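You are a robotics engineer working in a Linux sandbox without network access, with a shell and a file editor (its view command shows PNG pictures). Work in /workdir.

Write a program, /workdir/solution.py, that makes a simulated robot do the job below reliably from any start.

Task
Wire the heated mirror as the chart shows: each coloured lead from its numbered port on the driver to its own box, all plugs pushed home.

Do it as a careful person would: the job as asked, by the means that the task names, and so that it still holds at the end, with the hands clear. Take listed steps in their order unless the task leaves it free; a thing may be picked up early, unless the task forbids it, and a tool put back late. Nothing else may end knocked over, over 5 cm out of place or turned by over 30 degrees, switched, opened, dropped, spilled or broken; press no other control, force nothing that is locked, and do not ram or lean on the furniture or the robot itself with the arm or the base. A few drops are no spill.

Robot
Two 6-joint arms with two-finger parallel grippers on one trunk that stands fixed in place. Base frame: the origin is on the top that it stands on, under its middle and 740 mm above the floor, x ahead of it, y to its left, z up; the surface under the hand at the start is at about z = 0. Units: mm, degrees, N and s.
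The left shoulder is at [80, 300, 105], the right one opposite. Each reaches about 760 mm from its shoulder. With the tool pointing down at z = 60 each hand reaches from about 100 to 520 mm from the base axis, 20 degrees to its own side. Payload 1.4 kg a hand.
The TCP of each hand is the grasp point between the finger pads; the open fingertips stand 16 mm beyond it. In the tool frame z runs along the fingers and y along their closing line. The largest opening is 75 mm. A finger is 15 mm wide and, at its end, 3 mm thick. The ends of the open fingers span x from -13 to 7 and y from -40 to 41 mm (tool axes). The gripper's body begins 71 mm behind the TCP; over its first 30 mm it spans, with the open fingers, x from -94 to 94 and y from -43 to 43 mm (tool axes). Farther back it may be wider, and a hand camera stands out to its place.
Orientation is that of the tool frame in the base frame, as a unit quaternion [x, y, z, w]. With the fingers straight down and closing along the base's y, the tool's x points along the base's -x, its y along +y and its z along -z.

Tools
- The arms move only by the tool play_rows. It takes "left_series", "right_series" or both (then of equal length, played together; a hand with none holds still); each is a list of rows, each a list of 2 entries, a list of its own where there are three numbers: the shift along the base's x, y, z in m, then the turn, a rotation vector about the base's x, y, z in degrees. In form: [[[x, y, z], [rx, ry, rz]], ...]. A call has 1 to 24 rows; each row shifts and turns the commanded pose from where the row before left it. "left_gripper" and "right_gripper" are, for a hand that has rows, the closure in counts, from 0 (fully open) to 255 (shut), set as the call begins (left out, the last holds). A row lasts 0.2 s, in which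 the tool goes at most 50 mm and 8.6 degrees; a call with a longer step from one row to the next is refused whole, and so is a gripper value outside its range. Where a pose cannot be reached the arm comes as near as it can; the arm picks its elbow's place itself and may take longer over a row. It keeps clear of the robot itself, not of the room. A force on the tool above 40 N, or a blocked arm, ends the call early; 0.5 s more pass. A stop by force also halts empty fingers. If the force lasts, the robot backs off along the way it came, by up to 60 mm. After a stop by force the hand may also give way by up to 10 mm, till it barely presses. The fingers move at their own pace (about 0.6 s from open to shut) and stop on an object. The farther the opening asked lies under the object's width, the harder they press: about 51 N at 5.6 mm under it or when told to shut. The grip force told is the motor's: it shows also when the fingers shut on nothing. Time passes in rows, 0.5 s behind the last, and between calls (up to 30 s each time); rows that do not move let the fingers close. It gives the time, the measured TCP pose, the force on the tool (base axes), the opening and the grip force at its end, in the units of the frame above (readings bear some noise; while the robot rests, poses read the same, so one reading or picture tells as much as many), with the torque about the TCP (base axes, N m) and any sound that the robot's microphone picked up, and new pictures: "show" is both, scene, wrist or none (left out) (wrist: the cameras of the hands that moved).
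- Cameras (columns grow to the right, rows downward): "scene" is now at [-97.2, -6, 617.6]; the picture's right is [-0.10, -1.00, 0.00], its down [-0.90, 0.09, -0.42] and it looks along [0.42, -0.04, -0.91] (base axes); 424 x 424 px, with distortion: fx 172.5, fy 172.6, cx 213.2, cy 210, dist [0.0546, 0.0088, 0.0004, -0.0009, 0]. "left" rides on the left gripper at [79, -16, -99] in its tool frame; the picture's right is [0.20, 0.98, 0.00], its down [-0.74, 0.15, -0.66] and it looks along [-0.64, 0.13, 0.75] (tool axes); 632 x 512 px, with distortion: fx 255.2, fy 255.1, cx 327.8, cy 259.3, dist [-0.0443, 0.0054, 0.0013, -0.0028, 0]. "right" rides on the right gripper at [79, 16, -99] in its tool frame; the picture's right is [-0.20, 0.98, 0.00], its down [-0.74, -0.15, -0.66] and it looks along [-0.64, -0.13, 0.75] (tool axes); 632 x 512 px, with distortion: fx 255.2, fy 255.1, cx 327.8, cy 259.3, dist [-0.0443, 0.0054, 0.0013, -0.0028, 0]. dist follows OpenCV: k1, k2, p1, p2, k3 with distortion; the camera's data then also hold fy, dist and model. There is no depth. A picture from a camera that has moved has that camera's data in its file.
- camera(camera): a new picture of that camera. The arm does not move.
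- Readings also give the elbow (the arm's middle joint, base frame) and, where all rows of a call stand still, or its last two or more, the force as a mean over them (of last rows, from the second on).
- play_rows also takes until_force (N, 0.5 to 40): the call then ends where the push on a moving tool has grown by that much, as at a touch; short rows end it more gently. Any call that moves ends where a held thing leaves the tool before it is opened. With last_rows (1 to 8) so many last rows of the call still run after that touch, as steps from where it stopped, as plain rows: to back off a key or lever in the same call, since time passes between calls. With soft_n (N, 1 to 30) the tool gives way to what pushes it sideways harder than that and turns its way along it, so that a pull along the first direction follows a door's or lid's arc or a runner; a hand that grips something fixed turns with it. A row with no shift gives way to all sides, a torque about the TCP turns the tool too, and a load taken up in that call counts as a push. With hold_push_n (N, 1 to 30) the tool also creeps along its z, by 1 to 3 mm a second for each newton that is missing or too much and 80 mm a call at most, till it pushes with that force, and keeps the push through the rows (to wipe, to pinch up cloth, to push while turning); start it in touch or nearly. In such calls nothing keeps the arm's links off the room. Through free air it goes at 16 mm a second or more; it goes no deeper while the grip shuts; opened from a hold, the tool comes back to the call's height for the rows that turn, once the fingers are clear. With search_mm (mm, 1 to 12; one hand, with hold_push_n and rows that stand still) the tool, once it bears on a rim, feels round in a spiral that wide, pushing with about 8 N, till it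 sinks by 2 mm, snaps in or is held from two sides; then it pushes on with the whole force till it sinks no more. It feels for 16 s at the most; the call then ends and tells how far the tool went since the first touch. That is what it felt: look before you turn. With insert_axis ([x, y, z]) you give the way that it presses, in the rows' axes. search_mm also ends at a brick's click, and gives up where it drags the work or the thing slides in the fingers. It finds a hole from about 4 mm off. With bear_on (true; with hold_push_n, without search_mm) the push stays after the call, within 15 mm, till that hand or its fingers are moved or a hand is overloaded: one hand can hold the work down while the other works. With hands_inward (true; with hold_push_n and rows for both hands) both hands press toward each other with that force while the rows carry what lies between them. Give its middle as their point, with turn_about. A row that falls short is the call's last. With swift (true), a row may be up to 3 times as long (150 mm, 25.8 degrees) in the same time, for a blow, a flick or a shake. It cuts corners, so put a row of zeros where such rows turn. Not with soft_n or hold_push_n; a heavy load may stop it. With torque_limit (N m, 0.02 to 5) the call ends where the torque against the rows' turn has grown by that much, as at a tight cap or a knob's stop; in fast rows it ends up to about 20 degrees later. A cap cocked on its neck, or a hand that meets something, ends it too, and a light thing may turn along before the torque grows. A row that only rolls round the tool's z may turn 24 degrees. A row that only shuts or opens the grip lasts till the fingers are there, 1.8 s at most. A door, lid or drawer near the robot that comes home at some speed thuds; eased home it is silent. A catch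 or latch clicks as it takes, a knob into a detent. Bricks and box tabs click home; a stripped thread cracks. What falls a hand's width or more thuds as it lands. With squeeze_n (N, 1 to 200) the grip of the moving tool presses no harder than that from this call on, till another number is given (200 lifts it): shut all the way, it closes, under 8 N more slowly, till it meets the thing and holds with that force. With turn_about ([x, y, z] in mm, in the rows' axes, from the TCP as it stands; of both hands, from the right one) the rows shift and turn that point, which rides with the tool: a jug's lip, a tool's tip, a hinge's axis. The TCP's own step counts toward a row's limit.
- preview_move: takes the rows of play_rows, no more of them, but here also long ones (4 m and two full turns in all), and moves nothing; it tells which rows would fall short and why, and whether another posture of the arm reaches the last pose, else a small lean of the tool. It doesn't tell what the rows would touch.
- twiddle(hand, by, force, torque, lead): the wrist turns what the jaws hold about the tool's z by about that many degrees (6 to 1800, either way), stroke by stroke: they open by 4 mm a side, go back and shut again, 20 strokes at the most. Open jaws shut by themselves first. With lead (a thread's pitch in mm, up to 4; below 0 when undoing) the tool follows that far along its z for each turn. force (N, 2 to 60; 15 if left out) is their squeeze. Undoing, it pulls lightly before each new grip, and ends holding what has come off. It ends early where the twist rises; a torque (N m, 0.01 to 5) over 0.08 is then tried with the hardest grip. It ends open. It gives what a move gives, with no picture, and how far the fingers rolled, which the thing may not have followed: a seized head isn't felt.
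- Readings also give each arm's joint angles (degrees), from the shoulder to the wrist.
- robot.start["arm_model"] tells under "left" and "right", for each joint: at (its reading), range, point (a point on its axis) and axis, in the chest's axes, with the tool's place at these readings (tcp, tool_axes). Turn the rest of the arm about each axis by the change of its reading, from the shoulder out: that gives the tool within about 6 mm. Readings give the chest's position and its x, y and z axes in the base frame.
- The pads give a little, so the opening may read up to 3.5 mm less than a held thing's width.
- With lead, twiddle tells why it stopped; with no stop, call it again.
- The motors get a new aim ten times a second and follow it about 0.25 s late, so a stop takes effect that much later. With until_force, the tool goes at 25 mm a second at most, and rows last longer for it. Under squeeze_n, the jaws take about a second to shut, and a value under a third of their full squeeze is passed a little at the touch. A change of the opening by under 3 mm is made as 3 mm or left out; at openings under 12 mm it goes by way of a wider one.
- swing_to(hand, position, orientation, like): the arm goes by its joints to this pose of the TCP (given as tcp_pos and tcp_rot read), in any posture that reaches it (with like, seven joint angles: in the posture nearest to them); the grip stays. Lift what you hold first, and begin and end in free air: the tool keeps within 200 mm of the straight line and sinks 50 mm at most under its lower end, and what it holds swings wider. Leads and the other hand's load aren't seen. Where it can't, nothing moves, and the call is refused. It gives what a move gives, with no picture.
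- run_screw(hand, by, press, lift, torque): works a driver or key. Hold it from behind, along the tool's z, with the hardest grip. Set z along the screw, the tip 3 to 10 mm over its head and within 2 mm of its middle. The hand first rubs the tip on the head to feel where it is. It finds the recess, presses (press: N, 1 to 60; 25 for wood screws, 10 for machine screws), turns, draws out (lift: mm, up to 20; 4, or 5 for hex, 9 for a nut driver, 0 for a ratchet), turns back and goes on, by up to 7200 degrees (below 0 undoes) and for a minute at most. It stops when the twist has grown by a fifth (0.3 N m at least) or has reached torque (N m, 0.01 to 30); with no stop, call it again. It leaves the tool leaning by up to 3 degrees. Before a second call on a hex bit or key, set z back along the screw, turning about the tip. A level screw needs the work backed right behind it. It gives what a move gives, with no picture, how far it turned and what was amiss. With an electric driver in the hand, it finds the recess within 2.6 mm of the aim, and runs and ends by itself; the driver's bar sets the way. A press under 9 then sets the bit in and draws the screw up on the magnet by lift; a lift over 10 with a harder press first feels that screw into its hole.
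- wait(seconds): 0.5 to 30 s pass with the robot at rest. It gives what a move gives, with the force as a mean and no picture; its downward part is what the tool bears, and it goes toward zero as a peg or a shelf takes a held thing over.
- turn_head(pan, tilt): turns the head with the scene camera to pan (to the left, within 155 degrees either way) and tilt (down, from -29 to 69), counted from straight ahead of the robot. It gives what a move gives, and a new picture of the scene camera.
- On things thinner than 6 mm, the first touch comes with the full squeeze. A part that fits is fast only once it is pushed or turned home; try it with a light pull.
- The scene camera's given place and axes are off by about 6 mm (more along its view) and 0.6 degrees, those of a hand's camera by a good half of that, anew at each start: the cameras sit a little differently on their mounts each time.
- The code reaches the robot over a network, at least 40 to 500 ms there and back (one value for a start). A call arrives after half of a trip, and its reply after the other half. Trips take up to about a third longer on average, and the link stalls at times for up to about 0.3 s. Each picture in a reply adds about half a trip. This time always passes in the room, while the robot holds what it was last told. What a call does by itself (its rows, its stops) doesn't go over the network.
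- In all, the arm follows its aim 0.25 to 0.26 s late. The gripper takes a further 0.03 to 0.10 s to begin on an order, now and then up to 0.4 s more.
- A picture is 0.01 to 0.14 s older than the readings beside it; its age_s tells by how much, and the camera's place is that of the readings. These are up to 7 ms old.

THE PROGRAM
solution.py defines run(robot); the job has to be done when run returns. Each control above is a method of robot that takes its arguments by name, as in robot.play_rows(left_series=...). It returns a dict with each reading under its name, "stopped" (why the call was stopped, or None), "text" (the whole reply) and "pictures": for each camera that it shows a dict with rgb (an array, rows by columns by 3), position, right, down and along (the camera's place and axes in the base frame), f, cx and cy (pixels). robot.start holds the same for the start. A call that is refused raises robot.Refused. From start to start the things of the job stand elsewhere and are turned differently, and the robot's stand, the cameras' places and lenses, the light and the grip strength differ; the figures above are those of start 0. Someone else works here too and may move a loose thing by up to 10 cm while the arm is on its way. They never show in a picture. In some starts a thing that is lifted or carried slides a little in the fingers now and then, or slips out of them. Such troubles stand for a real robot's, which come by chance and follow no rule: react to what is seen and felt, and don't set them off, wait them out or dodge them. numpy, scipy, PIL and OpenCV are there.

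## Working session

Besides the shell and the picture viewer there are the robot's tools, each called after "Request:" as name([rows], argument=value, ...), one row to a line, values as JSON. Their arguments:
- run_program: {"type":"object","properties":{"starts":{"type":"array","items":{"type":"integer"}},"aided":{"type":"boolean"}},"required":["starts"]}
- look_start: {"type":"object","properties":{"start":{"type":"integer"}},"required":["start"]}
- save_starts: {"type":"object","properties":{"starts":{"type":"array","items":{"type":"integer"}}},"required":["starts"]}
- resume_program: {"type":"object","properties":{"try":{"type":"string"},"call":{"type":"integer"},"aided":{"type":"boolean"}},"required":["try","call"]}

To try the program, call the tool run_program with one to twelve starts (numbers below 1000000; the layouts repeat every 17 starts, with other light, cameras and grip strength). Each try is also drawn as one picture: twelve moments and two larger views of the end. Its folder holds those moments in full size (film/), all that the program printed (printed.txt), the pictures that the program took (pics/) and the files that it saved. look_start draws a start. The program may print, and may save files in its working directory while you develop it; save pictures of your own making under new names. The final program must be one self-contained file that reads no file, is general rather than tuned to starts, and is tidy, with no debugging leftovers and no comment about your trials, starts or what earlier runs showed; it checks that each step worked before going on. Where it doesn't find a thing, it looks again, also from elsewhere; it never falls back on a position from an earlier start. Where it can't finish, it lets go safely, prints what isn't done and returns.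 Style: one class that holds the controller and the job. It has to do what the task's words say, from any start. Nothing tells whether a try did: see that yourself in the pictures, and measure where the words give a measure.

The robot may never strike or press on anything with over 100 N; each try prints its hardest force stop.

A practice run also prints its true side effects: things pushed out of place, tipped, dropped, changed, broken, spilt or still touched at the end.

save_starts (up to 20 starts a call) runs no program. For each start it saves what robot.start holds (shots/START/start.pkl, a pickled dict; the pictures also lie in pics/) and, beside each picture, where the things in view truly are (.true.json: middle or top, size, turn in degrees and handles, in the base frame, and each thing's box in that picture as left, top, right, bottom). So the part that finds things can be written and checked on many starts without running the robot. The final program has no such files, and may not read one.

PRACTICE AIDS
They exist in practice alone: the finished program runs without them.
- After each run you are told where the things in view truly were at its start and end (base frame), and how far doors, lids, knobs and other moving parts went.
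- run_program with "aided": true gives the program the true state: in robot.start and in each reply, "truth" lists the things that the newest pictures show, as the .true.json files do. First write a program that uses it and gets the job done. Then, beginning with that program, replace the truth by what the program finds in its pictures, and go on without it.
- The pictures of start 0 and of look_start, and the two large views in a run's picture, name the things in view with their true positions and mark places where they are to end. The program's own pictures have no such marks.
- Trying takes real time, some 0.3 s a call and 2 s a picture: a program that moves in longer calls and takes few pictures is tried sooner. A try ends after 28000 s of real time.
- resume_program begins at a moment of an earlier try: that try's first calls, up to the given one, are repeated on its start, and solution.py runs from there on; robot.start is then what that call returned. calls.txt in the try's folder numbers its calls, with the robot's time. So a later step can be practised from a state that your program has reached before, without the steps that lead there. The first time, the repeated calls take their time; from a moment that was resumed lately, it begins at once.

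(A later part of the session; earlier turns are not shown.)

```bash
cd /workdir && sed -n 1,480p part_b.py
```

```text
# ---------------------------------------------------------------- planning

def grip_on(forward, tilt):
    """The tool in the frame of a plug that it holds, with the pin pointing away from the camera or toward it."""
    return (shifted(-4.5, 0, 2.2 - BODY[2]) @ turned(z=0 if forward else 180) @ turned(y=180 - tilt)
            @ shifted(*-FINGERTIP))


GRIPS = [SimpleNamespace(hand=hand, forward=forward, pose=grip_on(forward, tilt), cost=cost) for hand in SIDES
         for forward, tilt, cost in ((True, 20, 0.0), (False, 0, 0.1), (False, -20, 0.25), (False, 15, 0.2),
                                     (True, 30, 0.5), (True, 5, 0.5), (False, -32, 0.7))]
# Points on the slightly opened fingers and on the gripper's body, in the tool's frame.
GRIPPER_POINTS = np.array([(x, side * y, z) for side in (1, -1) for back, front, y, z in (
    (-5, 3, 16, 16), (-17, 7, 19, 0), (-29, 8, 21, -13), (-40, 8, 28, -30)) for x in (back, front)]
    + [(side * x, y, z) for side in (1, -1) for y in (-43, -22, 0, 22, 43)
       for x, z in ((60, -71), (94, -71), (94, -86), (94, -101))])
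# Poses on the glass in which a plug may be laid, and the cells of the map of what lies there.
SPOTS = np.array([flat_pose(x, y, GLASS_Z + BODY[2], heading) for x in range(-110, 11, 15)
                  for y in range(-150, 151, 15) for heading in range(0, 360, 12)])
CELL = 3.0
CELLS = np.dstack(np.broadcast_arrays(*np.ogrid[-180:180:CELL, -240:240:CELL], GLASS_Z + 2))
# Where on the glass the free hand may hold the mirror down, and how it may stand there.
BRACE_POINTS = np.array([(x, y, GLASS_Z) for x in range(-110, 51, 40) for y in range(-160, 161, 40)])
BRACE_STANCES = np.array([turned(y=-lean) @ turned(z=roll) @ turned(y=180) @ shifted(*-FINGERTIP)
                          for lean in (-12, 0, 15, 30) for roll in (0, -45, 45, -90, 90)])
LEANS = (0, 10, -10, 20, -20, 30, -30, 42, -42)
PIN_ROOT = (BODY[0] + 6, 0, 0)
FIRM_PUSH = 30
HANDS_APART = 2
# Try after try at a socket: how far beside the hole's middle the pin aims, and the forces of the pushes.
TRIES = ((0, (14, 20, 26)), (0, (16, 22, 30)), (1.4, (16, 24, 33)), (-1.4, (16, 24, 33)), (0, (16, 28, 33)))
# The pin aims this far above the hole's middle, as it sinks a little under a push.
AIM_ABOVE = 1.3
# How far a plug is rocked, up and down, under a hard push.
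ROCKING = 4.5
# The part of its cord's bend by which a plug that was laid down turns back.
SPRING_BACK = 0.55
# What a grip costs more for each time it came to nothing, and how many such times it takes till the cord is used.
FUMBLE_COST, FUMBLES_ALLOWED = 0.7, 3


def seat_of(name):
    """The pose of a plug that is home in this socket, in the mirror's frame."""
    return socket_pose(name) @ shifted(-BODY[0] - 0.3)


def box_distance(points):
    outside = np.maximum(np.maximum(BOXES[:, 0] - points[..., None, :], points[..., None, :] - BOXES[:, 1]), 0)
    return norm(outside, axis=-1).min((-2, -1))


def cell_distance(taken, points):
    """How near each set of points comes to the taken cells of the map."""
    distance = CELL * np.minimum(cv2.distanceTransform((~taken).astype(np.uint8), cv2.DIST_L2, 5), 100)
    index = np.clip(np.round((points - CELLS[0, 0])[..., :2] / CELL).astype(int), 0, np.array(taken.shape) - 1)
    return distance[index[..., 0], index[..., 1]].min(-1)


def shortfall(value, wanted):
    return np.maximum(wanted - value, 0)


def holding_force(push, touch=1.0):
    """The force with which the free hand keeps the mirror from sliding under a push: down and against it."""
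    return (9 * touch + 0.55 * norm(push, axis=-1, keepdims=True)) * [0, 0, -1] - 0.42 * push


def winding_costs(joints, plugs, middle):
    """For each grip and each count of turns of its wrist, a cost at those plugs' poses that do not have that count.

    A plug that is moved at one count keeps within half a turn of the middle heading, so its cord gets no loop.
    """
    headings = middle + wrapped(heading_of(plugs[:, :3, 0].T) - middle)
    turns = joints[..., 0] + joints[..., 5] + [[0 if grip.forward else 180] for grip in GRIPS] - headings
    return 3.0 * (np.round(turns / 360)[:, None] != [[-1], [0], [1]])


def waiting_joints(push):
    """Where the hand waits with its plug, a little before the socket."""
    return joints_for(push.hand, shifted(*-25 * push.force / norm(push.force)) @ tool_pose(push.hand, push.joints))


def push_aims(push, shares, nods):
    """The aims of a hand that pushes with these shares of its force and nods round the pin's root.

    They lead the soft arm by just so much that the wrist stays as it is.
    """
    tools = tool_pose(push.hand, push.joints) @ shifted(*push.point) @ spun(1, nods) @ shifted(*-push.point)
    joints = loaded(push.hand, joints_for(push.hand, tools), push.point, np.outer(shares, push.force))
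    aims = tool_pose(push.hand, joints)
    aims[:, :3, 3] += np.outer(shares, 6 * push.force / norm(push.force))
    return list(aims)


def brace_aims(push, joints, shares, touches):
    """The aims of the other hand, which holds against that push from these joint angles."""
    force = holding_force(np.outer(shares, push.force), np.array(touches)[:, None])
    return list(tool_pose(OTHER[push.hand], loaded(OTHER[push.hand], joints, FINGERTIP, force)))


def rows_along(path):
    return [[((b[:3, 3] - a[:3, 3]) / 1000).tolist(), turn_of(b @ inv(a)).tolist()] for a, b in zip(path, path[1:])]


# ---------------------------------------------------------------- the job

OPEN, SHUT = 160, 255
TRAVEL_Z, CARRY_Z = 115.0, 84.0
CORD_LENGTH = 400.0
HELD_DOUBT = (3, 1, 3, 1, 5, 2)
# Blur makes a held plug look nearer and raises its nose, by this much.
SIGHT_OFFSETS = (1.8, 1.2)
HOME_WITHIN = 1.0
REST = [[0, 0, 0], [0, 0, 0]]
TIME_ALLOWED = 5000.0


class Setback(Exception):
    """A step that did not work out."""


def cheapest(choices):
    return min(choices, key=lambda choice: choice.cost)


class MirrorWirer:
    """The controller and the job."""

    def __init__(self, robot):
        self.robot = robot
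        self.state = robot.start
        self.sounds = ''
        # Learnt as the job goes: how far each arm's six joints are off their readings; the mirror's x, y, heading.
        self.estimate = np.zeros(15)
        self.covariance = np.diag([2, 2, 2, 3, 3, 3.5] * 2 + [15, 15, 3]) ** 2
        self.residual = {hand: np.eye(4) for hand in SIDES}
        self.tool_in_camera = {}
        self.held = None
        self.wiring = {}
        self.order = list(COLOURS)
        self.origins = {}
        self.carried = set()
        self.gone_for = {colour: [] for colour in COLOURS}
        self.last_seen = {}
        self.seated = {}
        self.snapped = set()
        self.hanging = {}
        self.endings = {}
        self.laid = []
        self.spent_braces = []
        self.failures = Counter()
        self.fumbles = Counter()
        self.tows = 0
        self.cords = {colour: np.zeros(CELLS.shape[:2], bool) for colour in COLOURS}

    # ---- readings and beliefs

    def call(self, name, **arguments):
        try:
            reply = getattr(self.robot, name)(**arguments)
        except self.robot.Refused as refusal:
            raise Setback(f'{name} was refused: {refusal}') from None
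        if 'time' in reply:
            self.state = reply
        self.sounds += str(reply.get('heard') or '')
        return reply

    @property
    def mirror(self):
        return flat_pose(*self.estimate[12:14], 0, self.estimate[14])

    def offsets(self, hand, estimate=None):
        return (self.estimate if estimate is None else estimate)[slice(0, 6) if hand == 'left' else slice(6, 12)]

    def read_pose(self, hand):
        return frame(Rotation.from_quat(self.state[hand + '_tcp_rot']).as_matrix(), self.state[hand + '_tcp_pos'])

    def read_joints(self, hand):
        return joints_for(hand, self.read_pose(hand))

    def gap(self, hand):
        return self.state[hand + '_finger_gap']

    def tool(self, hand):
        """Where the tool is believed to be."""
        return tool_pose(hand, self.read_joints(hand) + self.offsets(hand)) @ self.residual[hand]

    def joints(self, hand, poses):
        """The joint readings at which the tool is believed to be at these poses."""
        return joints_for(hand, poses @ inv(self.residual[hand])) - self.offsets(hand)

    def on_glass(self, point, margin=0.0):
        return (np.abs(moved(inv(self.mirror), (*point[:2], 0))[:2]) < np.add(GLASS_HALF, margin)).all()

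    # ---- moving

    def route(self, hand, goals, pace):
        """Readings that take the tool through these poses: straight where they lie near, else by the joints."""
        path = [self.read_pose(hand)]
        for goal in goals:
            start, end = joints_for(hand, path[-1]), self.joints(hand, goal)
            if room_in(end).min() < -5:
                raise Setback(f'the {hand} arm cannot reach its goal')
            trial = tool_pose(hand, np.linspace(start, end, 9))
            count = 1 + int(8 * max(max(norm(b[:3, 3] - a[:3, 3]) / pace, norm(turn_of(b @ inv(a))) / 7)
                                    for a, b in zip(trial, trial[1:])))
            poses = tool_pose(hand, np.linspace(start, end, count + 1))
            line = np.linspace(path[-1][:3, 3], poses[-1, :3, 3], count + 1)
            straight = slice(0 if norm((line[-1] - line[0])[:2]) < 80 else 2, 3)
            poses[:, straight, 3] = line[:, straight]
            path += list(poses[1:])
        return path

    def play(self, hand, rows, closure=None):
        options = {} if closure is None else {hand + '_gripper': closure}
        for first in range(0, len(rows), 24):
            if self.call('play_rows', **{hand + '_series': rows[first:first + 24]}, **options)['stopped']:
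                raise Setback(f'the {hand} hand was stopped: {self.state["stopped"]}')

    def go(self, hand, *goals, pace=30.0, closure=None):
        path = self.route(hand, goals, pace)
        self.play(hand, rows_along(path), closure)
        if norm((self.read_pose(hand) - path[-1])[:3, 3]) > 35:
            raise Setback(f'the {hand} hand did not arrive')

    def haul(self, hand, goals):
        """Goes through these poses in short stretches. If something holds the hand back, it returns the way it came."""
        path = self.route(hand, goals, 22.0)
        for first in range(0, len(path) - 1, 3):
            passed = path[:first + 4]
            self.play(hand, rows_along(passed[first:]))
            if norm((self.read_pose(hand) - passed[-1])[:3, 3]) > 20:
                self.play(hand, rows_along(passed[::-1]))
                return False
        return True

    def within_reach(self, paths):
        """Whether the robot can follow these paths, given by hand, without coming too near itself."""
        reply = self.call('preview_move', **{hand + '_series': rows_along(path) for hand, path in paths.items()})
        return 'fall short' not in reply['text']

    def sketch(self, hand, goals, count):
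        """So many readings along the route through these poses."""
        path = self.route(hand, goals, 30.0)
        return [path[index] for index in np.linspace(0, len(path) - 1, count).astype(int)]

    def eased(self, hand, pose, height=0.0):
        """The pose, leaning outward just as far as the arm needs to reach it.

        Given a height, it is also lifted to that and taken clear of the arm's base.
        """
        heading = heading_of(pose[:3, 3] - arm_base(hand))
        poses = turned(z=heading) @ spun(1, -np.arange(0, 61, 3)) @ turned(z=-heading) @ pose
        poses[:, :3, 3] = (*pose[:2, 3], max(pose[2, 3], height))
        if height:
            poses[:, :3, 3] += np.outer(1.5 * shortfall(body_clearance(hand, poses), 25), turned(z=heading)[:3, 0])
        return poses[np.argmax(np.minimum(room_in(self.joints(hand, poses))[:, :5].min(1), 3))]

    def arch(self, hand, goal, height=TRAVEL_Z):
        """Up, across and down again."""
        return self.eased(hand, self.tool(hand), height), self.eased(hand, goal, height), self.eased(hand, goal)

    def travel(self, hand, goal, **options):
        self.park(OTHER[hand])
        self.go(hand, *self.arch(hand, goal), **options)

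    def park(self, hand):
        goal = flat_pose(*arm_base(hand)[:2], 150, 75 * SIDES[hand]) @ shifted(250) @ turned(y=170)
        if norm(self.tool(hand)[:3, 3] - goal[:3, 3]) > 40:
            self.go(hand, *self.arch(hand, goal, CARRY_Z + 10), pace=40.0)

    def work_fingers(self, hand, closure):
        self.play(hand, [REST] * 3, closure)

    # ---- looking

    def picture(self, camera):
        return make_view(self.call('camera', camera=camera)['pictures'][camera])

    def look(self, hand, spreads=(13,)):
        """A picture from the hand, with the camera's pose.

        The mirror is sought within each of the spreads in turn; where it is seen, the beliefs are corrected.
        """
        view, camera = self.picture(hand), self.tool_in_camera[hand] @ inv(self.tool(hand))
        view.blinds = [solid for side in SIDES for solid in gripper_solids(camera @ self.tool(side), self.gap(side))]
        view.registered = False
        for spread in spreads:
            view.fit = fit_mirror(view, camera @ self.mirror, spread)
            surprise = norm((inv(view.fit.pose) - inv(camera @ self.mirror))[:3] @ self.tool_in_camera[hand][:, 3])
            least, fewest = 0.52 if surprise < 3 else 0.66, 50 if view.fit.share < 0.8 else 34
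            view.registered = view.fit.good > fewest + min(2 * surprise, 50) and view.fit.share > least
            if view.registered and view.fit.share > least + 0.08:
                break
        if view.registered:
            self.learn(hand, view.fit)
        view.camera = self.tool(hand) @ inv(self.tool_in_camera[hand])
        if view.registered:
            self.map_cords(view)
            view.blinds += box_solids(inv(view.camera) @ self.mirror)
        return view

    def look_at_mirror(self, hand):
        """A picture that ought to show the mirror. If it does not, the head looks whether that has been moved."""
        view, believed = self.look(hand, (13, 39)), (self.estimate.copy(), self.covariance.copy())
        if not view.registered and self.spot_mirror_in(self.head_view(0, 58)):
            view = self.look(hand, (39,))
            if not view.registered:
                self.estimate, self.covariance = believed
        return view

    def learn(self, hand, fit):
        """A Kalman step with the tool's pose as seen against the mirror."""
        seen, joints = inv(fit.pose) @ self.tool_in_camera[hand], self.read_joints(hand)

        def miss(estimate):
            mirror = flat_pose(*estimate[12:14], 0, estimate[14])
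            expected = inv(mirror) @ tool_pose(hand, joints + self.offsets(hand, estimate))
            return np.r_[seen[:3, 3] - expected[:3, 3], turn_of(seen @ inv(expected))]

        error = miss(self.estimate)
        slopes = np.array([error - miss(self.estimate + step / 10) for step in np.eye(15)]).T * 10
        lever = np.block([[np.eye(3), np.cross(np.eye(3), seen[:3, 3]).T], [np.zeros((3, 3)), np.degrees(np.eye(3))]])
        sight_noise = 2 * lever @ fit.covariance @ lever.T
        noise = sight_noise + np.diag([1.5, 1.5, 1.5, 0.4, 0.4, 0.4]) ** 2
        if error @ inv(slopes @ self.covariance @ slopes.T + noise) @ error > 30:
            self.covariance[12:, 12:] += np.diag([30, 30, 8]) ** 2
        weight = inv(slopes @ self.covariance @ slopes.T + noise)
        gain = self.covariance @ slopes.T @ weight
        self.estimate = self.estimate + gain @ error
        self.covariance += np.diag([0.02] * 12 + [0.2, 0.2, 0.05]) ** 2 - gain @ slopes @ self.covariance
        flaw = sight_noise @ weight @ error
        seen = frame((turned(*-flaw[3:]) @ seen)[:3, :3], seen[:3, 3] - flaw[:3])
        self.residual[hand] = inv(tool_pose(hand, joints + self.offsets(hand))) @ self.mirror @ seen

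    def map_cords(self, view):
        """Notes which cells of the glass in view have a lead on them."""
        cells, pose = CELLS.reshape(-1, 3), inv(view.camera) @ self.mirror
        points, eye = moved(pose, cells), inv(pose)[:3, 3]
        pixels = project(view, points)
        seen = ((pixels > 2) & (pixels < np.array(view.rgb.shape[1::-1]) - 3)).all(1) & (points[:, 2] > 30)
        seen &= (norm(points, axis=1) < 2 * eye[2]) & ~hidden(view.blinds, points, np.zeros(3))
        for colour in COLOURS:
            if not (self.held and self.held.colour == colour):
                self.cords[colour].reshape(-1)[seen] = sample(colour_mask(view, colour), pixels)[seen] > 0.4

    def overlook(self, point):
        """Looks down on a point of the table, with the hand that is out already if that is near enough."""
        on_glass = self.on_glass(point)
        point = 0.75 * point[:2] + 0.25 * self.mirror[:2, 3] if on_glass else point[:2]
        hand = min(SIDES, key=lambda hand: norm(point - arm_base(hand)[:2])
                   + 0.15 * norm(point - self.tool(hand)[:2, 3]))
        way = point - arm_base(hand)[:2]
        above = flat_pose(*arm_base(hand)[:2], 140, heading_of(way)) @ shifted(np.clip(norm(way), 190, 430))
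        self.travel(hand, above @ turned(y=180), closure=OPEN)
        return self.look_at_mirror(hand) if on_glass else self.look(hand)

    def head_view(self, pan, tilt):
        return make_view(self.call('turn_head', pan=pan, tilt=tilt)['pictures']['scene'])

    def spot_mirror_in(self, scene):
        place, score = spot_mirror(scene)
        if score > 0.3:
            self.estimate[12:] = place
            self.covariance[12:, 12:] += np.diag([15, 15, 3]) ** 2
        return score > 0.3

    def scene_views(self):
        """Pictures from the head, turned another way each time, with the arms out of the way."""
        for hand in SIDES:
            self.park(hand)
        for pan, tilt in ((0, 58), (20, 50), (-15, 50), (35, 62), (0, 40), (-35, 62), (10, 66), (30, 40)):
            yield self.head_view(pan, tilt)

    def find_mirror(self):
        """Spots the mirror from the head, then measures it, and where each camera sits, from the hands."""
        for scene in self.scene_views():
            if self.spot_mirror_in(scene) and all(self.calibrate(hand) for hand in SIDES):
                return scene
        raise Setback('the mirror was not found')

    def calibrate(self, hand):
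        for x, y in ((-20, 50), (-50, 90), (10, 20)):
            point = moved(self.mirror, (x, SIDES[hand] * y, 130))
            self.travel(hand, flat_pose(*point, heading_of(point - arm_base(hand))) @ turned(y=180), closure=0)
            if hand not in self.tool_in_camera:
                view = self.picture(hand)
                fit = fit_fingers(view, inv(view.pose) @ self.read_pose(hand), self.gap(hand))
                if fit.share < 0.75:
                    continue
                self.tool_in_camera[hand] = fit.pose
            if self.look(hand, (39,)).registered:
                return True
        return False

    def find_wiring(self):
        """Reads the chart till two pictures agree."""
        readings = []
        for scene in self.scene_views():
            reading = read_chart(scene)
            if reading and reading in readings:
                self.wiring = reading
                return
            readings.append(reading)
        raise Setback('the chart could not be read')

    # ---- finding plugs

    def grounds(self, view, pixel):
        """What may be under a plug at this pixel: a box, the glass, or a board or the wooden table."""
        high, low = (on_plane(view, view.camera, pixel, z + BODY[2])[0] for z in (BOX_TOP, GLASS_Z))
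        boxes = [(BOX_TOP, 1.0)] if box_distance(moved(inv(self.mirror), [high])) < BODY[2] + 1 else []
        if self.on_glass(low, 6):
            return boxes + [(GLASS_Z, 0.5)]
        ring = sample(view.rgb, project(view, moved(inv(view.camera), low + 22 * np.roll(ROUND, -1, 1))), 1.0)
        return boxes + [(BOARD_Z * np.mean(ring[:, 0] < 1.3 * ring[:, 2]), 1.5)]

    def depth_in(self, view, colour, name):
        """How far short of home a plug of this colour sits in a socket; None if the picture shows none there."""
        seat = inv(view.camera) @ self.mirror @ seat_of(name)
        fits = [fit_plug(view, colour, seat @ shifted(x) @ turned(x=roll), (3, 1, 1.5, 12, 5, 3))
                for x, roll in product((0, -6), (0, 20, -20))]
        fit = max(fits, key=lambda fit: fit.good)
        if fit.share < 0.5 or plug_likeness(view, colour, fit.pose, 1)[0] < -0.25:
            return None
        eye, nose = inv(seat)[:3, 3], moved(inv(seat) @ fit.pose, (BODY[0], 0, 0))
        nose += (eye - nose) * nose[2] / (nose[2] - eye[2])
        return BODY[0] - nose[0] if abs(nose[1]) < 3 else None

    def loose_in(self, view, colour):
        """The poses of the plugs of a colour that lie about in a picture."""
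        raised = [self.mirror @ seat_of(name) for name in self.wiring[colour] if name in self.seated]
        lying = [plug.pose for plug in find_plugs(view, colour, self.grounds)]
        return [pose for pose in lying if not any(in_line(view, pose, other) for other in raised)]

    def seek(self, colour):
        """Finds a loose plug: where it is expected, else where the head sees one, else anywhere round the mirror.

        What the hands have gone for again and again beside the mirror may only look like a plug, and comes last.
        """
        def places():
            if colour in self.last_seen:
                yield self.last_seen[colour]
            yield from spot_plugs(next(self.scene_views()), colour, self.mirror)[:4]
            for y, x in product((70, -70, 230, -230, 390, -390, 530, -530), (-90, 50)):
                yield moved(self.mirror, (x, y, 0))

        found = []
        for place in places():
            for pose in self.loose_in(self.overlook(place), colour):
                distance = norm(pose[:2, 3] - self.mirror[:2, 3])
                if norm(pose[:2, 3] - place[:2]) < 190 and distance < LEADS_WITHIN:
                    doubtful = sum(norm(pose[:2, 3] - other) < 25 for other in self.gone_for[colour]) > 2
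                    found.append(SimpleNamespace(pose=pose, doubtful=doubtful, cost=(doubtful, distance)))
            if found and not cheapest(found).doubtful:
                break
        if not found:
            raise Setback(f'no loose {colour} plug was found')
        return cheapest(found).pose

    def follow(self, view, colour, expected, within):
        """A loose plug's pose from a close picture; None if it is no longer near where it is expected."""
        poses = self.loose_in(view, colour)
        ground = self.grounds(view, project(view, moved(inv(view.camera), expected[:3, 3])))[-1]
        tracked = fit_lying(view, colour, expected, *ground)
        if tracked.share > 0.55 and tracked.likeness > 0.1:
            poses += [] if any(in_line(view, tracked.pose, pose) for pose in poses) else [tracked.pose]
        near = [pose for pose in poses if norm(pose[:2, 3] - expected[:2, 3]) < within]
        return min(near, key=lambda pose: norm(pose[:2, 3] - expected[:2, 3]), default=None)

    def hanging_in(self, name, lean=0):
        """The pose of the plug that was left part way in this socket, turned round its pin as a hand will hold it."""
        return self.mirror @ seat_of(name) @ shifted(-self.hanging[name]) @ turned(x=lean)

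    # ---- planning

    def box_clearance(self, tools):
        """How far the gripper keeps from the mirror's boxes at these poses."""
```

```bash
cd /workdir && sed -n 480,860p part_b.py
```

```text
        """How far the gripper keeps from the mirror's boxes at these poses."""
        points = points_of(inv(self.mirror) @ tools, GRIPPER_POINTS)
        low = points[..., 2].reshape(-1, len(GRIPPER_POINTS)).min(0) < BOX_TOP + 25
        return box_distance(points[..., low, :])

    def grip_cost(self, grip, plugs, play=0):
        """What it costs to have the grip on plugs lying like this, if they may yet turn by play degrees."""
        tools = plugs @ grip.pose
        room = room_in(self.joints(grip.hand, tools))
        clear, body = self.box_clearance(tools), body_clearance(grip.hand, tools)
        cost = (0.03 * shortfall(room[..., 5], 8 + play) + 0.1 * shortfall(room.min(-1), 8)
                + 0.1 * shortfall(clear, 6) + 0.04 * shortfall(body, 25) + grip.cost)
        return np.where((room.min(-1) > 2) & (clear > 2) & (body > 0), cost, np.inf)

    def solids(self, hand, joints):
        """The centres of the balls that the hand is believed to fill at these readings."""
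        return points_of(tool_pose(hand, joints + self.offsets(hand)), SOLID_BALLS[:, :3] * (1, -SIDES[hand], 1))

    def hands_apart(self, solids, push):
        """How far the free hand's solids keep from the hand that waits for this push or makes it."""
        own = self.solids(push.hand, np.array([waiting_joints(push), push.joints]))
        return ball_clearance(solids[..., None, :, :], own, SOLID_BALLS[:, 3]).min(-1)

    def braces(self, hand, name):
        """The poses in which a hand can hold the mirror against a push into this socket, and what they cost."""
        points, seat = moved(self.mirror, BRACE_POINTS), self.mirror @ seat_of(name)
        poses = spun(2, heading_of((points - arm_base(hand)).T))
        poses[:, :3, 3] = points
        poses = (poses[:, None] @ BRACE_STANCES).reshape(-1, 4, 4)
        joints, tips = self.joints(hand, poses), points_of(inv(self.mirror) @ poses, [FINGERTIP])
        aims = loaded(hand, joints, FINGERTIP, holding_force(FIRM_PUSH * seat[:3, 0]))
        clear = self.box_clearance(poses)
        body = body_clearance(hand, tool_pose(hand, np.array([joints, aims]))).min(0)
        lever = (seat_of(name)[:3, 3] - 0.75 * tips[:, 0]) @ seat_of(name)[:3, 1]
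        cords = cell_distance(np.any(list(self.cords.values()), axis=0), tips)
        cost = (0.6 * (lever / 160) ** 2 + 1 + poses[:, 2, 2] + 0.05 * shortfall(cords, 15)
                + 0.03 * shortfall(clear, 20) + 0.05 * shortfall(body, 25))
        for spent in self.spent_braces:
            cost += 3 * (norm((poses - spent)[:, :3, 3], axis=1) < 30) * (poses[:, :3, 0] @ spent[:3, 0] > 0.8)
        lane = norm(tips - moved(seat_of(name), [(x, 0, -20) for x in range(-80, 1, 20)]), axis=-1).min(1)
        usable = (room_in(joints).min(1) > 5) & (room_in(aims).min(1) > 2) & (clear > 10) & (body > 5) & (lane > 50)
        stages = np.array([self.joints(hand, shifted(z=CARRY_Z - 20) @ poses), joints, joints, aims])
        return SimpleNamespace(poses=poses[usable], cost=cost[usable], balls=arm_balls(hand, stages[:, usable]),
                               solids=self.solids(hand, stages[:2, usable]))

    def brace_costs(self, braces, push):
        """What each brace costs beside a hand that waits while it is set down, and then makes this push."""
        aims, waiting = loaded(push.hand, push.joints, push.point, push.force), waiting_joints(push)
        own = arm_balls(push.hand, np.array([waiting, waiting, push.joints, aims]))
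        arms = ball_clearance(braces.balls, own[:, None], ARM_BALLS[:, 4]).min(0)
        hands = self.hands_apart(braces.solids, push).min(0)
        cost = braces.cost + 0.02 * shortfall(arms, 45) + 0.1 * shortfall(arms, 15) + 0.03 * shortfall(hands, 30)
        return np.where(hands > HANDS_APART, cost, np.inf)

    def has_room(self, push, brace, margin):
        """Whether the robot lets the hands go to a push and a brace and load them, even if nearer by margin."""
        other, shares = OTHER[push.hand], (0, 0.25, 0.5, 0.75, 1)
        reaching = list(tool_pose(push.hand, np.linspace(self.read_joints(push.hand), waiting_joints(push), 6)))
        toward = (reaching[-1] - brace)[:2, 3]
        way = self.sketch(other, self.way_to(other, brace), 15)
        way = [shifted(*min(index / 4, 1) * margin * toward / norm(toward)) @ pose for index, pose in enumerate(way)]
        return self.within_reach({
            push.hand: reaching + reaching[-1:] * 14 + push_aims(push, shares, np.zeros(5)),
            other: way[:1] * 5 + way + brace_aims(push, joints_for(other, way[-1]), shares, np.ones(5))})

    def way_to(self, hand, brace):
        return (*self.arch(hand, shifted(z=50) @ brace, CARRY_Z + 10), brace)

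    def way_is_free(self, push, brace):
        """Whether the free hand can come to this brace and leave it again without touching the other."""
        hand = OTHER[push.hand]
        try:
            way = np.array(self.route(hand, self.way_to(hand, brace), 20.0))
        except Setback:
            return False
        return self.hands_apart(self.solids(hand, joints_for(hand, way)), push).min() > HANDS_APART

    def find_brace(self, braces, push, margin, count):
        """The first of so many best braces for which the robot has room beside this push; None if there is none."""
        costs = self.brace_costs(braces, push)
        best = [index for index in np.argsort(costs)[:count + 12] if costs[index] < costs.min() + 3]
        free = islice((brace for brace in braces.poses[best] if self.way_is_free(push, brace)), count)
        return next((brace for brace in free if self.has_room(push, brace, margin)), None)

    def planned_push(self, grip, name, lean, force=FIRM_PUSH):
        seat = self.mirror @ seat_of(name) @ turned(x=lean)
        return SimpleNamespace(hand=grip.hand, joints=self.joints(grip.hand, seat @ grip.pose),
                               point=moved(inv(grip.pose), PIN_ROOT), force=force * seat[:3, 0])

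    def ending_cost(self, grip, name, lean, braces):
        """What it costs by the arms' model to push a plug into a socket with this grip, leaning round the pin."""
        push = self.planned_push(grip, name, lean)
        tools = self.mirror @ seat_of(name) @ turned(x=lean) @ np.array([np.eye(4), shifted(-35)]) @ grip.pose
        joints, aims = self.joints(grip.hand, tools), loaded(grip.hand, push.joints, push.point, push.force)
        room = min(room_in(joints).min() - 4, room_in(aims).min())
        body = body_clearance(grip.hand, tool_pose(grip.hand, np.array([*joints, aims]))).min()
        if room < -4 or body < -20 or self.box_clearance(tools).min() < 3.5:
            return np.inf
        return (self.brace_costs(braces, push).min(initial=np.inf) + 0.02 * abs(lean) + 0.03 * shortfall(30, abs(lean))
                + 0.04 * shortfall(room, 10) + 0.04 * shortfall(body, 20) + grip.cost)

    def weigh_endings(self, name):
        """Notes for each grip the cost of pushing a plug into this socket and the best lean round the pin.

        The robot is asked about the promising ones, as it keeps its arms clear of itself in its own way.
        """
        known = self.endings.get(name)
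        if known and norm(moved(inv(known.mirror) @ self.mirror, BRACE_POINTS) - BRACE_POINTS, axis=1).max() < 20:
            return
        for hand in SIDES:
            self.park(hand)
        braces = {hand: self.braces(OTHER[hand], name) for hand in SIDES}
        modelled = np.array([[self.ending_cost(grip, name, lean, braces[grip.hand]) for lean in LEANS]
                             for grip in GRIPS])
        costs = modelled + 3
        for row, column in zip(*np.unravel_index(np.argsort(modelled, axis=None)[:24], costs.shape)):
            grip, cost = GRIPS[row], modelled[row, column]
            for force, extra in ((FIRM_PUSH, 0), (24, 1.2)):
                if cost + extra < min(costs[row].min(), costs.min() + 2):
                    push = self.planned_push(grip, name, LEANS[column], force)
                    if self.find_brace(braces[grip.hand], push, 12, 3) is not None:
                        costs[row, column] = cost + extra
        self.endings[name] = SimpleNamespace(mirror=self.mirror, costs=costs.min(1),
                                             leans=np.take(LEANS, costs.argmin(1)))

    def spot_costs(self, colour):
        """How ill each spot suits a plug of this lead: too near boxes, cords or plugs, or askew to its own cord."""
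        body = points_of(SPOTS, [(x, 0, 0) for x in (-30, -15, 0, 12, 24)])
        others = np.any([self.cords[other] for other in COLOURS if other != colour], axis=0)
        lanes = np.concatenate([moved(seat_of(name), [(x, 0, -14) for x in range(-45, 15, 15)])
                                for name in self.seated] + [np.full((1, 3), 1000.0)])
        apart = norm(body[:, :, None] - lanes, axis=3).min((1, 2))
        clear = np.minimum(box_distance(body), GLASS_HALF[0] + 8 + body[..., 0].min(1))
        cost = (0.08 * shortfall(cell_distance(others, body), 24) + 0.04 * shortfall(apart, 55)
                + 0.01 * shortfall(cell_distance(self.cords[colour], body), 16) + 0.03 * shortfall(clear, 40))
        inward = self.side(colour) * body[:, 2, 1]
        cost += 0.01 * shortfall(15, np.abs(self.bends(colour))) + 0.004 * shortfall(inward, -60)
        if colour not in self.seated.values():
            cost += 0.02 * shortfall(75, inward)
        for spot in self.laid:
            cost += 0.6 * ((norm((SPOTS - spot)[:, :2, 3], axis=1) < 60) & (SPOTS[:, :3, 0] @ spot[:3, 0] > 0.95))
        return np.where((clear > 18) & (apart > 22) & (np.abs(self.bends(colour)) < 110), cost, np.inf)

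    def side(self, colour):
        """1 if a lead comes onto the mirror from the right, else -1."""
        return -np.sign(moved(inv(self.mirror), self.origins[colour][:3, 3])[1])

    def bends(self, colour):
        """How far a plug at each spot is turned from its cord, which trails in between the boxes at one side."""
        return wrapped(heading_of(SPOTS[:, :, 0].T) - heading_of((SPOTS[:, :2, 3] - (0, -230 * self.side(colour))).T))

    def plan(self, colour, plug, name):
        """For each grip, the best next move of a loose plug: into its socket, or to a spot for another grip.

        Both plugs of a lead turn round the same way, by the near side, so the cord keeps its natural bight.
        """
        def winding(poses):
            joints = np.array([self.joints(grip.hand, poses @ grip.pose) for grip in GRIPS])
            return winding_costs(joints, poses, self.estimate[14] + 135 * self.side(colour))

        known, spots = self.endings[name], self.mirror @ SPOTS
        rests = spots @ spun(2, -SPRING_BACK * self.bends(colour))
        laying = winding(spots) + [[self.grip_cost(grip, spots)] for grip in GRIPS] + self.spot_costs(colour)
        taking = winding(rests) + [[self.grip_cost(grip, rests, 14)] for grip in GRIPS]
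        here, home = np.moveaxis(winding(np.array([plug, self.mirror @ seat_of(name)])), -1, 0)
        endings = known.costs + [0.5 * self.failures[name, index] for index in range(len(GRIPS))]
        to_go = ending = endings[:, None] + home
        for _ in range(3):
            onward = 0.9 + (taking + to_go[..., None]).min((0, 1))
            to_go = np.minimum(to_go, (laying + onward).min(-1))
        moves = []
        for index, (grip, lean, count) in enumerate(zip(GRIPS, known.leans, here.argmin(1))):
            costs = laying[index, count] + onward
            move = SimpleNamespace(index=index, hand=grip.hand, grip=grip.pose, lean=lean, spot=SPOTS[costs.argmin()],
                                   ends=ending[index, count] <= costs.min(),
                                   cost=self.grip_cost(grip, plug) + min(ending[index, count], costs.min()))
            if name in self.hanging:
                move.ends, move.cost = True, endings[index]
            move.cost += FUMBLE_COST * self.fumbles[index]
            moves.append(move)
        return moves

    # ---- handling plugs

    def take(self, colour, sightings, move):
        """Picks up a lying plug that the hand hovers over. False if it is no longer there."""
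        hand, expected = move.hand, sightings[-1]
        self.go(hand, self.eased(hand, shifted(z=20) @ expected @ move.grip))
        view = self.look(hand, (0, 13) if self.on_glass(expected[:3, 3]) else ())
        plug = self.follow(view, colour, expected, 12)
        if plug is None:
            return False
        self.grasp(colour, steadied(view, sightings + [plug]), move)
        self.slacken()
        return True

    def slacken(self):
        """Lifts what was taken beside the mirror toward it, as the cord may be taut."""
        hand, place = self.held.hand, self.held_plug()[:3, 3]
        if not self.on_glass(place, 15):
            inward = self.mirror[:2, 3] - place[:2]
            self.go(hand, self.eased(hand, shifted(*12 * inward / norm(inward)) @ self.tool(hand), 65), pace=15.0)

    def grasp(self, colour, plug, move, socket=None):
        """Steers the open fingers round a plug, which lies or hangs in a socket, and shuts them."""
        hand, on_glass = move.hand, self.on_glass(plug[:3, 3])
        for step in range(4):
            self.go(hand, plug @ move.grip, pace=8.0)
            on_mirror = inv(self.mirror) @ plug
            view = self.look(hand, (0, 13) if on_glass else ())
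            plug = self.mirror @ on_mirror
            if not socket:
                fit = fit_plug(view, colour, inv(view.camera) @ plug, (3, 3, 0.1, 0.2, 0.2, 5))
                plug = unrolled(view.camera @ fit.pose) if fit.share > 0.6 else plug
            miss = (inv(plug) @ self.tool(hand) - move.grip)[:3, 3]
            if (np.abs(miss) < (1.8, 3.0, 1.8)).all():
                break
            if step and miss[2] > 6:
                self.release(hand)
                raise Setback(f'something keeps the fingers from the {colour} plug')
        self.work_fingers(hand, SHUT)
        if self.gap(hand) < 22:
            self.hanging.pop(socket, None)
        if not 10.5 < self.gap(hand) < 22:
            self.release(hand)
            raise Setback(f'the fingers did not close on the {colour} plug')
        lay = inv(self.tool(hand)) @ plug
        pitch = np.degrees(np.arctan2(-lay[2, 0], lay[0, 0]))
        taken = shifted(lay[0, 3], 0, lay[2, 3]) @ turned(y=pitch) @ turned(x=180 if lay[0, 0] > 0 else 0)
        sight = inv(self.tool_in_camera[hand] @ taken)[:3, 3]
        self.held = SimpleNamespace(hand=hand, colour=colour, move=move, taken=taken, pose=taken, socket=socket,
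                                    sight=-sight / norm(sight), sightings=[], felt=0.0,
                                    trust=0.2 if view.registered else 0.6, secure=self.gap(hand) < 13.8)

    def fit_held(self, view, near):
        """The held plug's pose against the one in which it was taken; None if the picture does not show it."""
        held, camera = self.held, self.tool_in_camera[self.held.hand]
        fits = [fit_plug(view, held.colour, camera @ held.pose, HELD_DOUBT)]
        if fits[0].share < 0.55 and not near:
            fits += [fit_plug(view, held.colour, camera @ held.taken @ shifted(x, 0, z) @ turned(y=pitch), HELD_DOUBT)
                     for x, z, pitch in product((-6, 0, 6), (-4, 0, 4), (-20, 0, 20))]
        fit = max(fits, key=lambda fit: fit.good)
        return inv(camera @ held.taken) @ fit.pose if fit.share > 0.55 else None

    def note_slip(self, view):
        """Corrects where the plug sits in the fingers.

        A picture tells its direction well, but its distance and pitch less so. These count by how far it has slipped.
        """
        held = self.held
        near = box_distance(moved(inv(self.mirror) @ self.held_plug(), [PIN_ROOT])) < 12
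        slip = self.fit_held(view, near)
        if slip is None:
            return
        along = held.sight @ slip[:3, 3]
        across = slip[:3, 3] - along * held.sight
        if not (near and held.sightings and norm(across - held.sightings[-1][:3]) < 2):
            held.sightings = [earlier for earlier in held.sightings if norm(earlier[:3] - across) < 0.8]
            held.sightings.append(np.r_[across, np.add((along, turn_of(slip)[1]), SIGHT_OFFSETS)])
        along, pitch = np.median(held.sightings, axis=0)[3:]
        trust = held.trust + 0.15 * shortfall(1.5, norm(across))
        along *= min(trust + (along / 9) ** 2, 0.9)
        pitch *= min(trust + (pitch / 6) ** 2, 1.0)
        held.pose = held.taken @ shifted(*across + (along + held.felt) * held.sight) @ turned(y=pitch)
        tips = moved(inv(held.pose), FINGERTIP)
        held.secure = -12 < tips[0] < 2 and tips[2] < 0 and abs(pitch) < 12 and self.gap(held.hand) < 13.8

    def watch(self, spreads=None):
        """Looks at the mirror and the held plug. Tells whether the mirror was seen."""
        hand = self.held.hand
        if self.gap(hand) < 10.5:
            raise Setback(f'the {self.held.colour} plug slipped out')
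        view = self.look(hand, spreads) if spreads else self.look_at_mirror(hand)
        self.note_slip(view)
        return view.registered

    def held_plug(self):
        return self.tool(self.held.hand) @ self.held.pose

    def holding(self, pose):
        """The tool's pose that puts the held plug at this pose in the mirror's frame."""
        return self.mirror @ pose @ inv(self.held.pose)

    def slide(self, distance, pace):
        """Moves the held plug along its pin."""
        self.go(self.held.hand, self.held_plug() @ shifted(distance) @ inv(self.held.pose), pace=pace)

    def let_go(self, hand):
        held = self.held
        if held:
            self.last_seen[held.colour] = self.held_plug()[:3, 3]
            if held.socket:
                self.hanging[held.socket] = np.clip(PIN_LENGTH[held.colour] - self.tip_before(held.socket)[0], 1, 7)
        self.held = None
        self.work_fingers(hand, OPEN)

    def release(self, hand):
        """Opens the fingers and takes the hand away."""
        self.let_go(hand)
        self.park(OTHER[hand])
        tool = self.tool(hand)
        self.go(hand, self.eased(hand, tool @ shifted(z=-18)), self.eased(hand, tool @ shifted(z=-55), 60), pace=20.0)

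    def carry(self, goal):
        """Carries the held plug to a pose over the mirror: low, between the boxes and from behind.

        So the cord trails on the glass and does not come to hang before the sockets.
        """
        hand, base = self.held.hand, arm_base(self.held.hand)
        self.carried.add(self.held.colour)
        self.park(OTHER[hand])
        first, last = self.eased(hand, self.tool(hand), CARRY_Z), self.eased(hand, self.holding(goal))
        start = moved(inv(self.mirror), first[:3, 3])
        lane = -25 if self.held.colour in self.seated.values() else 5
        points = [start] + [(lane, np.copysign(y, start[1]), CARRY_Z) for y in (210, 110) if abs(start[1]) > y + 25]
        points = moved(self.mirror, points + [(*np.clip(moved(goal, (-50, 0, 0))[:2], (-60, -100), (0, 100)), CARRY_Z)])
        lengths = np.cumsum(norm(np.diff(points, axis=0), axis=1))
        joints, way = joints_for(hand, np.array([first, last])), [first]
        for point, share in zip(points[1:], np.minimum(1.3 * lengths / lengths[-1], 1)):
            pose = tool_pose(hand, (1 - share) * joints[0] + share * joints[1])
            pose = turned(z=heading_of(point - base) - heading_of(pose[:3, 3] - base)) @ pose
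            way.append(self.eased(hand, frame(pose[:3, :3], point)))
        free = (room_in(self.joints(hand, np.array(way))).min() > -5
                and self.within_reach({hand: self.sketch(hand, way + [last], 18)}))
        if not self.haul(hand, way + [last] if free else self.arch(hand, last)):
            self.fumbles['snag'] = FUMBLES_ALLOWED if self.gap(hand) > 10.5 else 0
            self.release(hand)
            self.go(hand, self.eased(hand, self.tool(hand), 220))
            raise Setback(f'the {hand} hand was held back, as by a cord')

    def lay(self):
        """Lays the held plug on the glass, coming in along its pin so that the cord trails."""
        hand, spot = self.held.hand, self.held.move.spot
        self.carry(spot @ shifted(-20, 0, 50))
        self.watch()
        self.go(hand, self.eased(hand, self.holding(spot @ shifted(-12, 0, 10))), pace=15.0)
        self.watch((0, 13))
        self.go(hand, self.eased(hand, self.holding(spot @ shifted(z=0.3))), pace=5.0)
        self.laid.append(spot)
        self.release(hand)

    def put_down(self):
        """Lays the held plug on the glass, unless it sticks in a socket. Then it is left there."""
        held = self.held
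        if self.gap(held.hand) < 10.5 or (held.socket and not self.withdraw(held.socket)):
            self.release(held.hand)
        else:
            self.park(OTHER[held.hand])
            if box_distance(moved(inv(self.mirror) @ self.held_plug(), [PIN_ROOT])) < 12:
                self.slide(-12, 6.0)
            self.lay()

    def cord_holds(self, colour, plug):
        """Where a plug's cord can be pinched, how far behind the plug that is, and what else is in the way there."""
        view = self.overlook(moved(plug, (-(130, 50, 90)[self.tows % 3], 0, 0)))
        lengths, holds = np.arange(40, 180, 10), []
        places = trace_cord(view, colour, plug, lengths)
        others = np.max([colour_mask(view, other) for other in COLOURS if other != colour], axis=0)
        others = cv2.dilate(cv2.erode(others, np.ones((3, 3))), np.ones((37, 37)))
        for before, place, after, length in zip(places, places[1:], places[2:], lengths[1:]):
            if min(norm(place - before), norm(after - place)) > 5 and norm(after - before) < 26:
                pixel = project(view, moved(inv(view.camera), (*place, BOARD_Z)))
                pose = flat_pose(*place, self.grounds(view, pixel)[-1][0] + 2, heading_of(after - before))
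                at_rim = self.on_glass(place, 16) and not self.on_glass(place, -30)
                holds.append(SimpleNamespace(pose=pose, length=length, crowded=sample(others, [pixel])[0] + at_rim / 2))
        return holds

    def plan_tow(self, colour, plug):
        """The best grip on a plug's cord, and the spot to bring it to so that the plug lands clear of other cords."""
        outward = np.sign(moved(inv(self.mirror), plug[:3, 3])[1])
        spots = np.array([flat_pose(x, outward * y, GLASS_Z + 7, -90 * outward)
                          for x in (-40, -20, 0) for y in range(-170, 51, 20)])
        others = np.any([self.cords[other] for other in COLOURS if other != colour], axis=0)
        laying = [self.grip_cost(grip, self.mirror @ spots) for grip in GRIPS]
        wanted, moves = (95, 70, 120)[self.tows % 3], []
        for hold in self.cord_holds(colour, plug):
            body = points_of(spots, [(x - hold.length, 0, 0) for x in (-20, 10, 40)])
            landing = (0.04 * shortfall(cell_distance(others, body), 60) + 0.05 * shortfall(box_distance(body), 50)
                       + 0.002 * np.abs(outward * body[:, 1, 1] - 60))
            for grip, costs in zip(GRIPS, laying + landing):
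                cost = self.grip_cost(grip, hold.pose) + 2 * hold.crowded + 0.02 * abs(hold.length - wanted)
```

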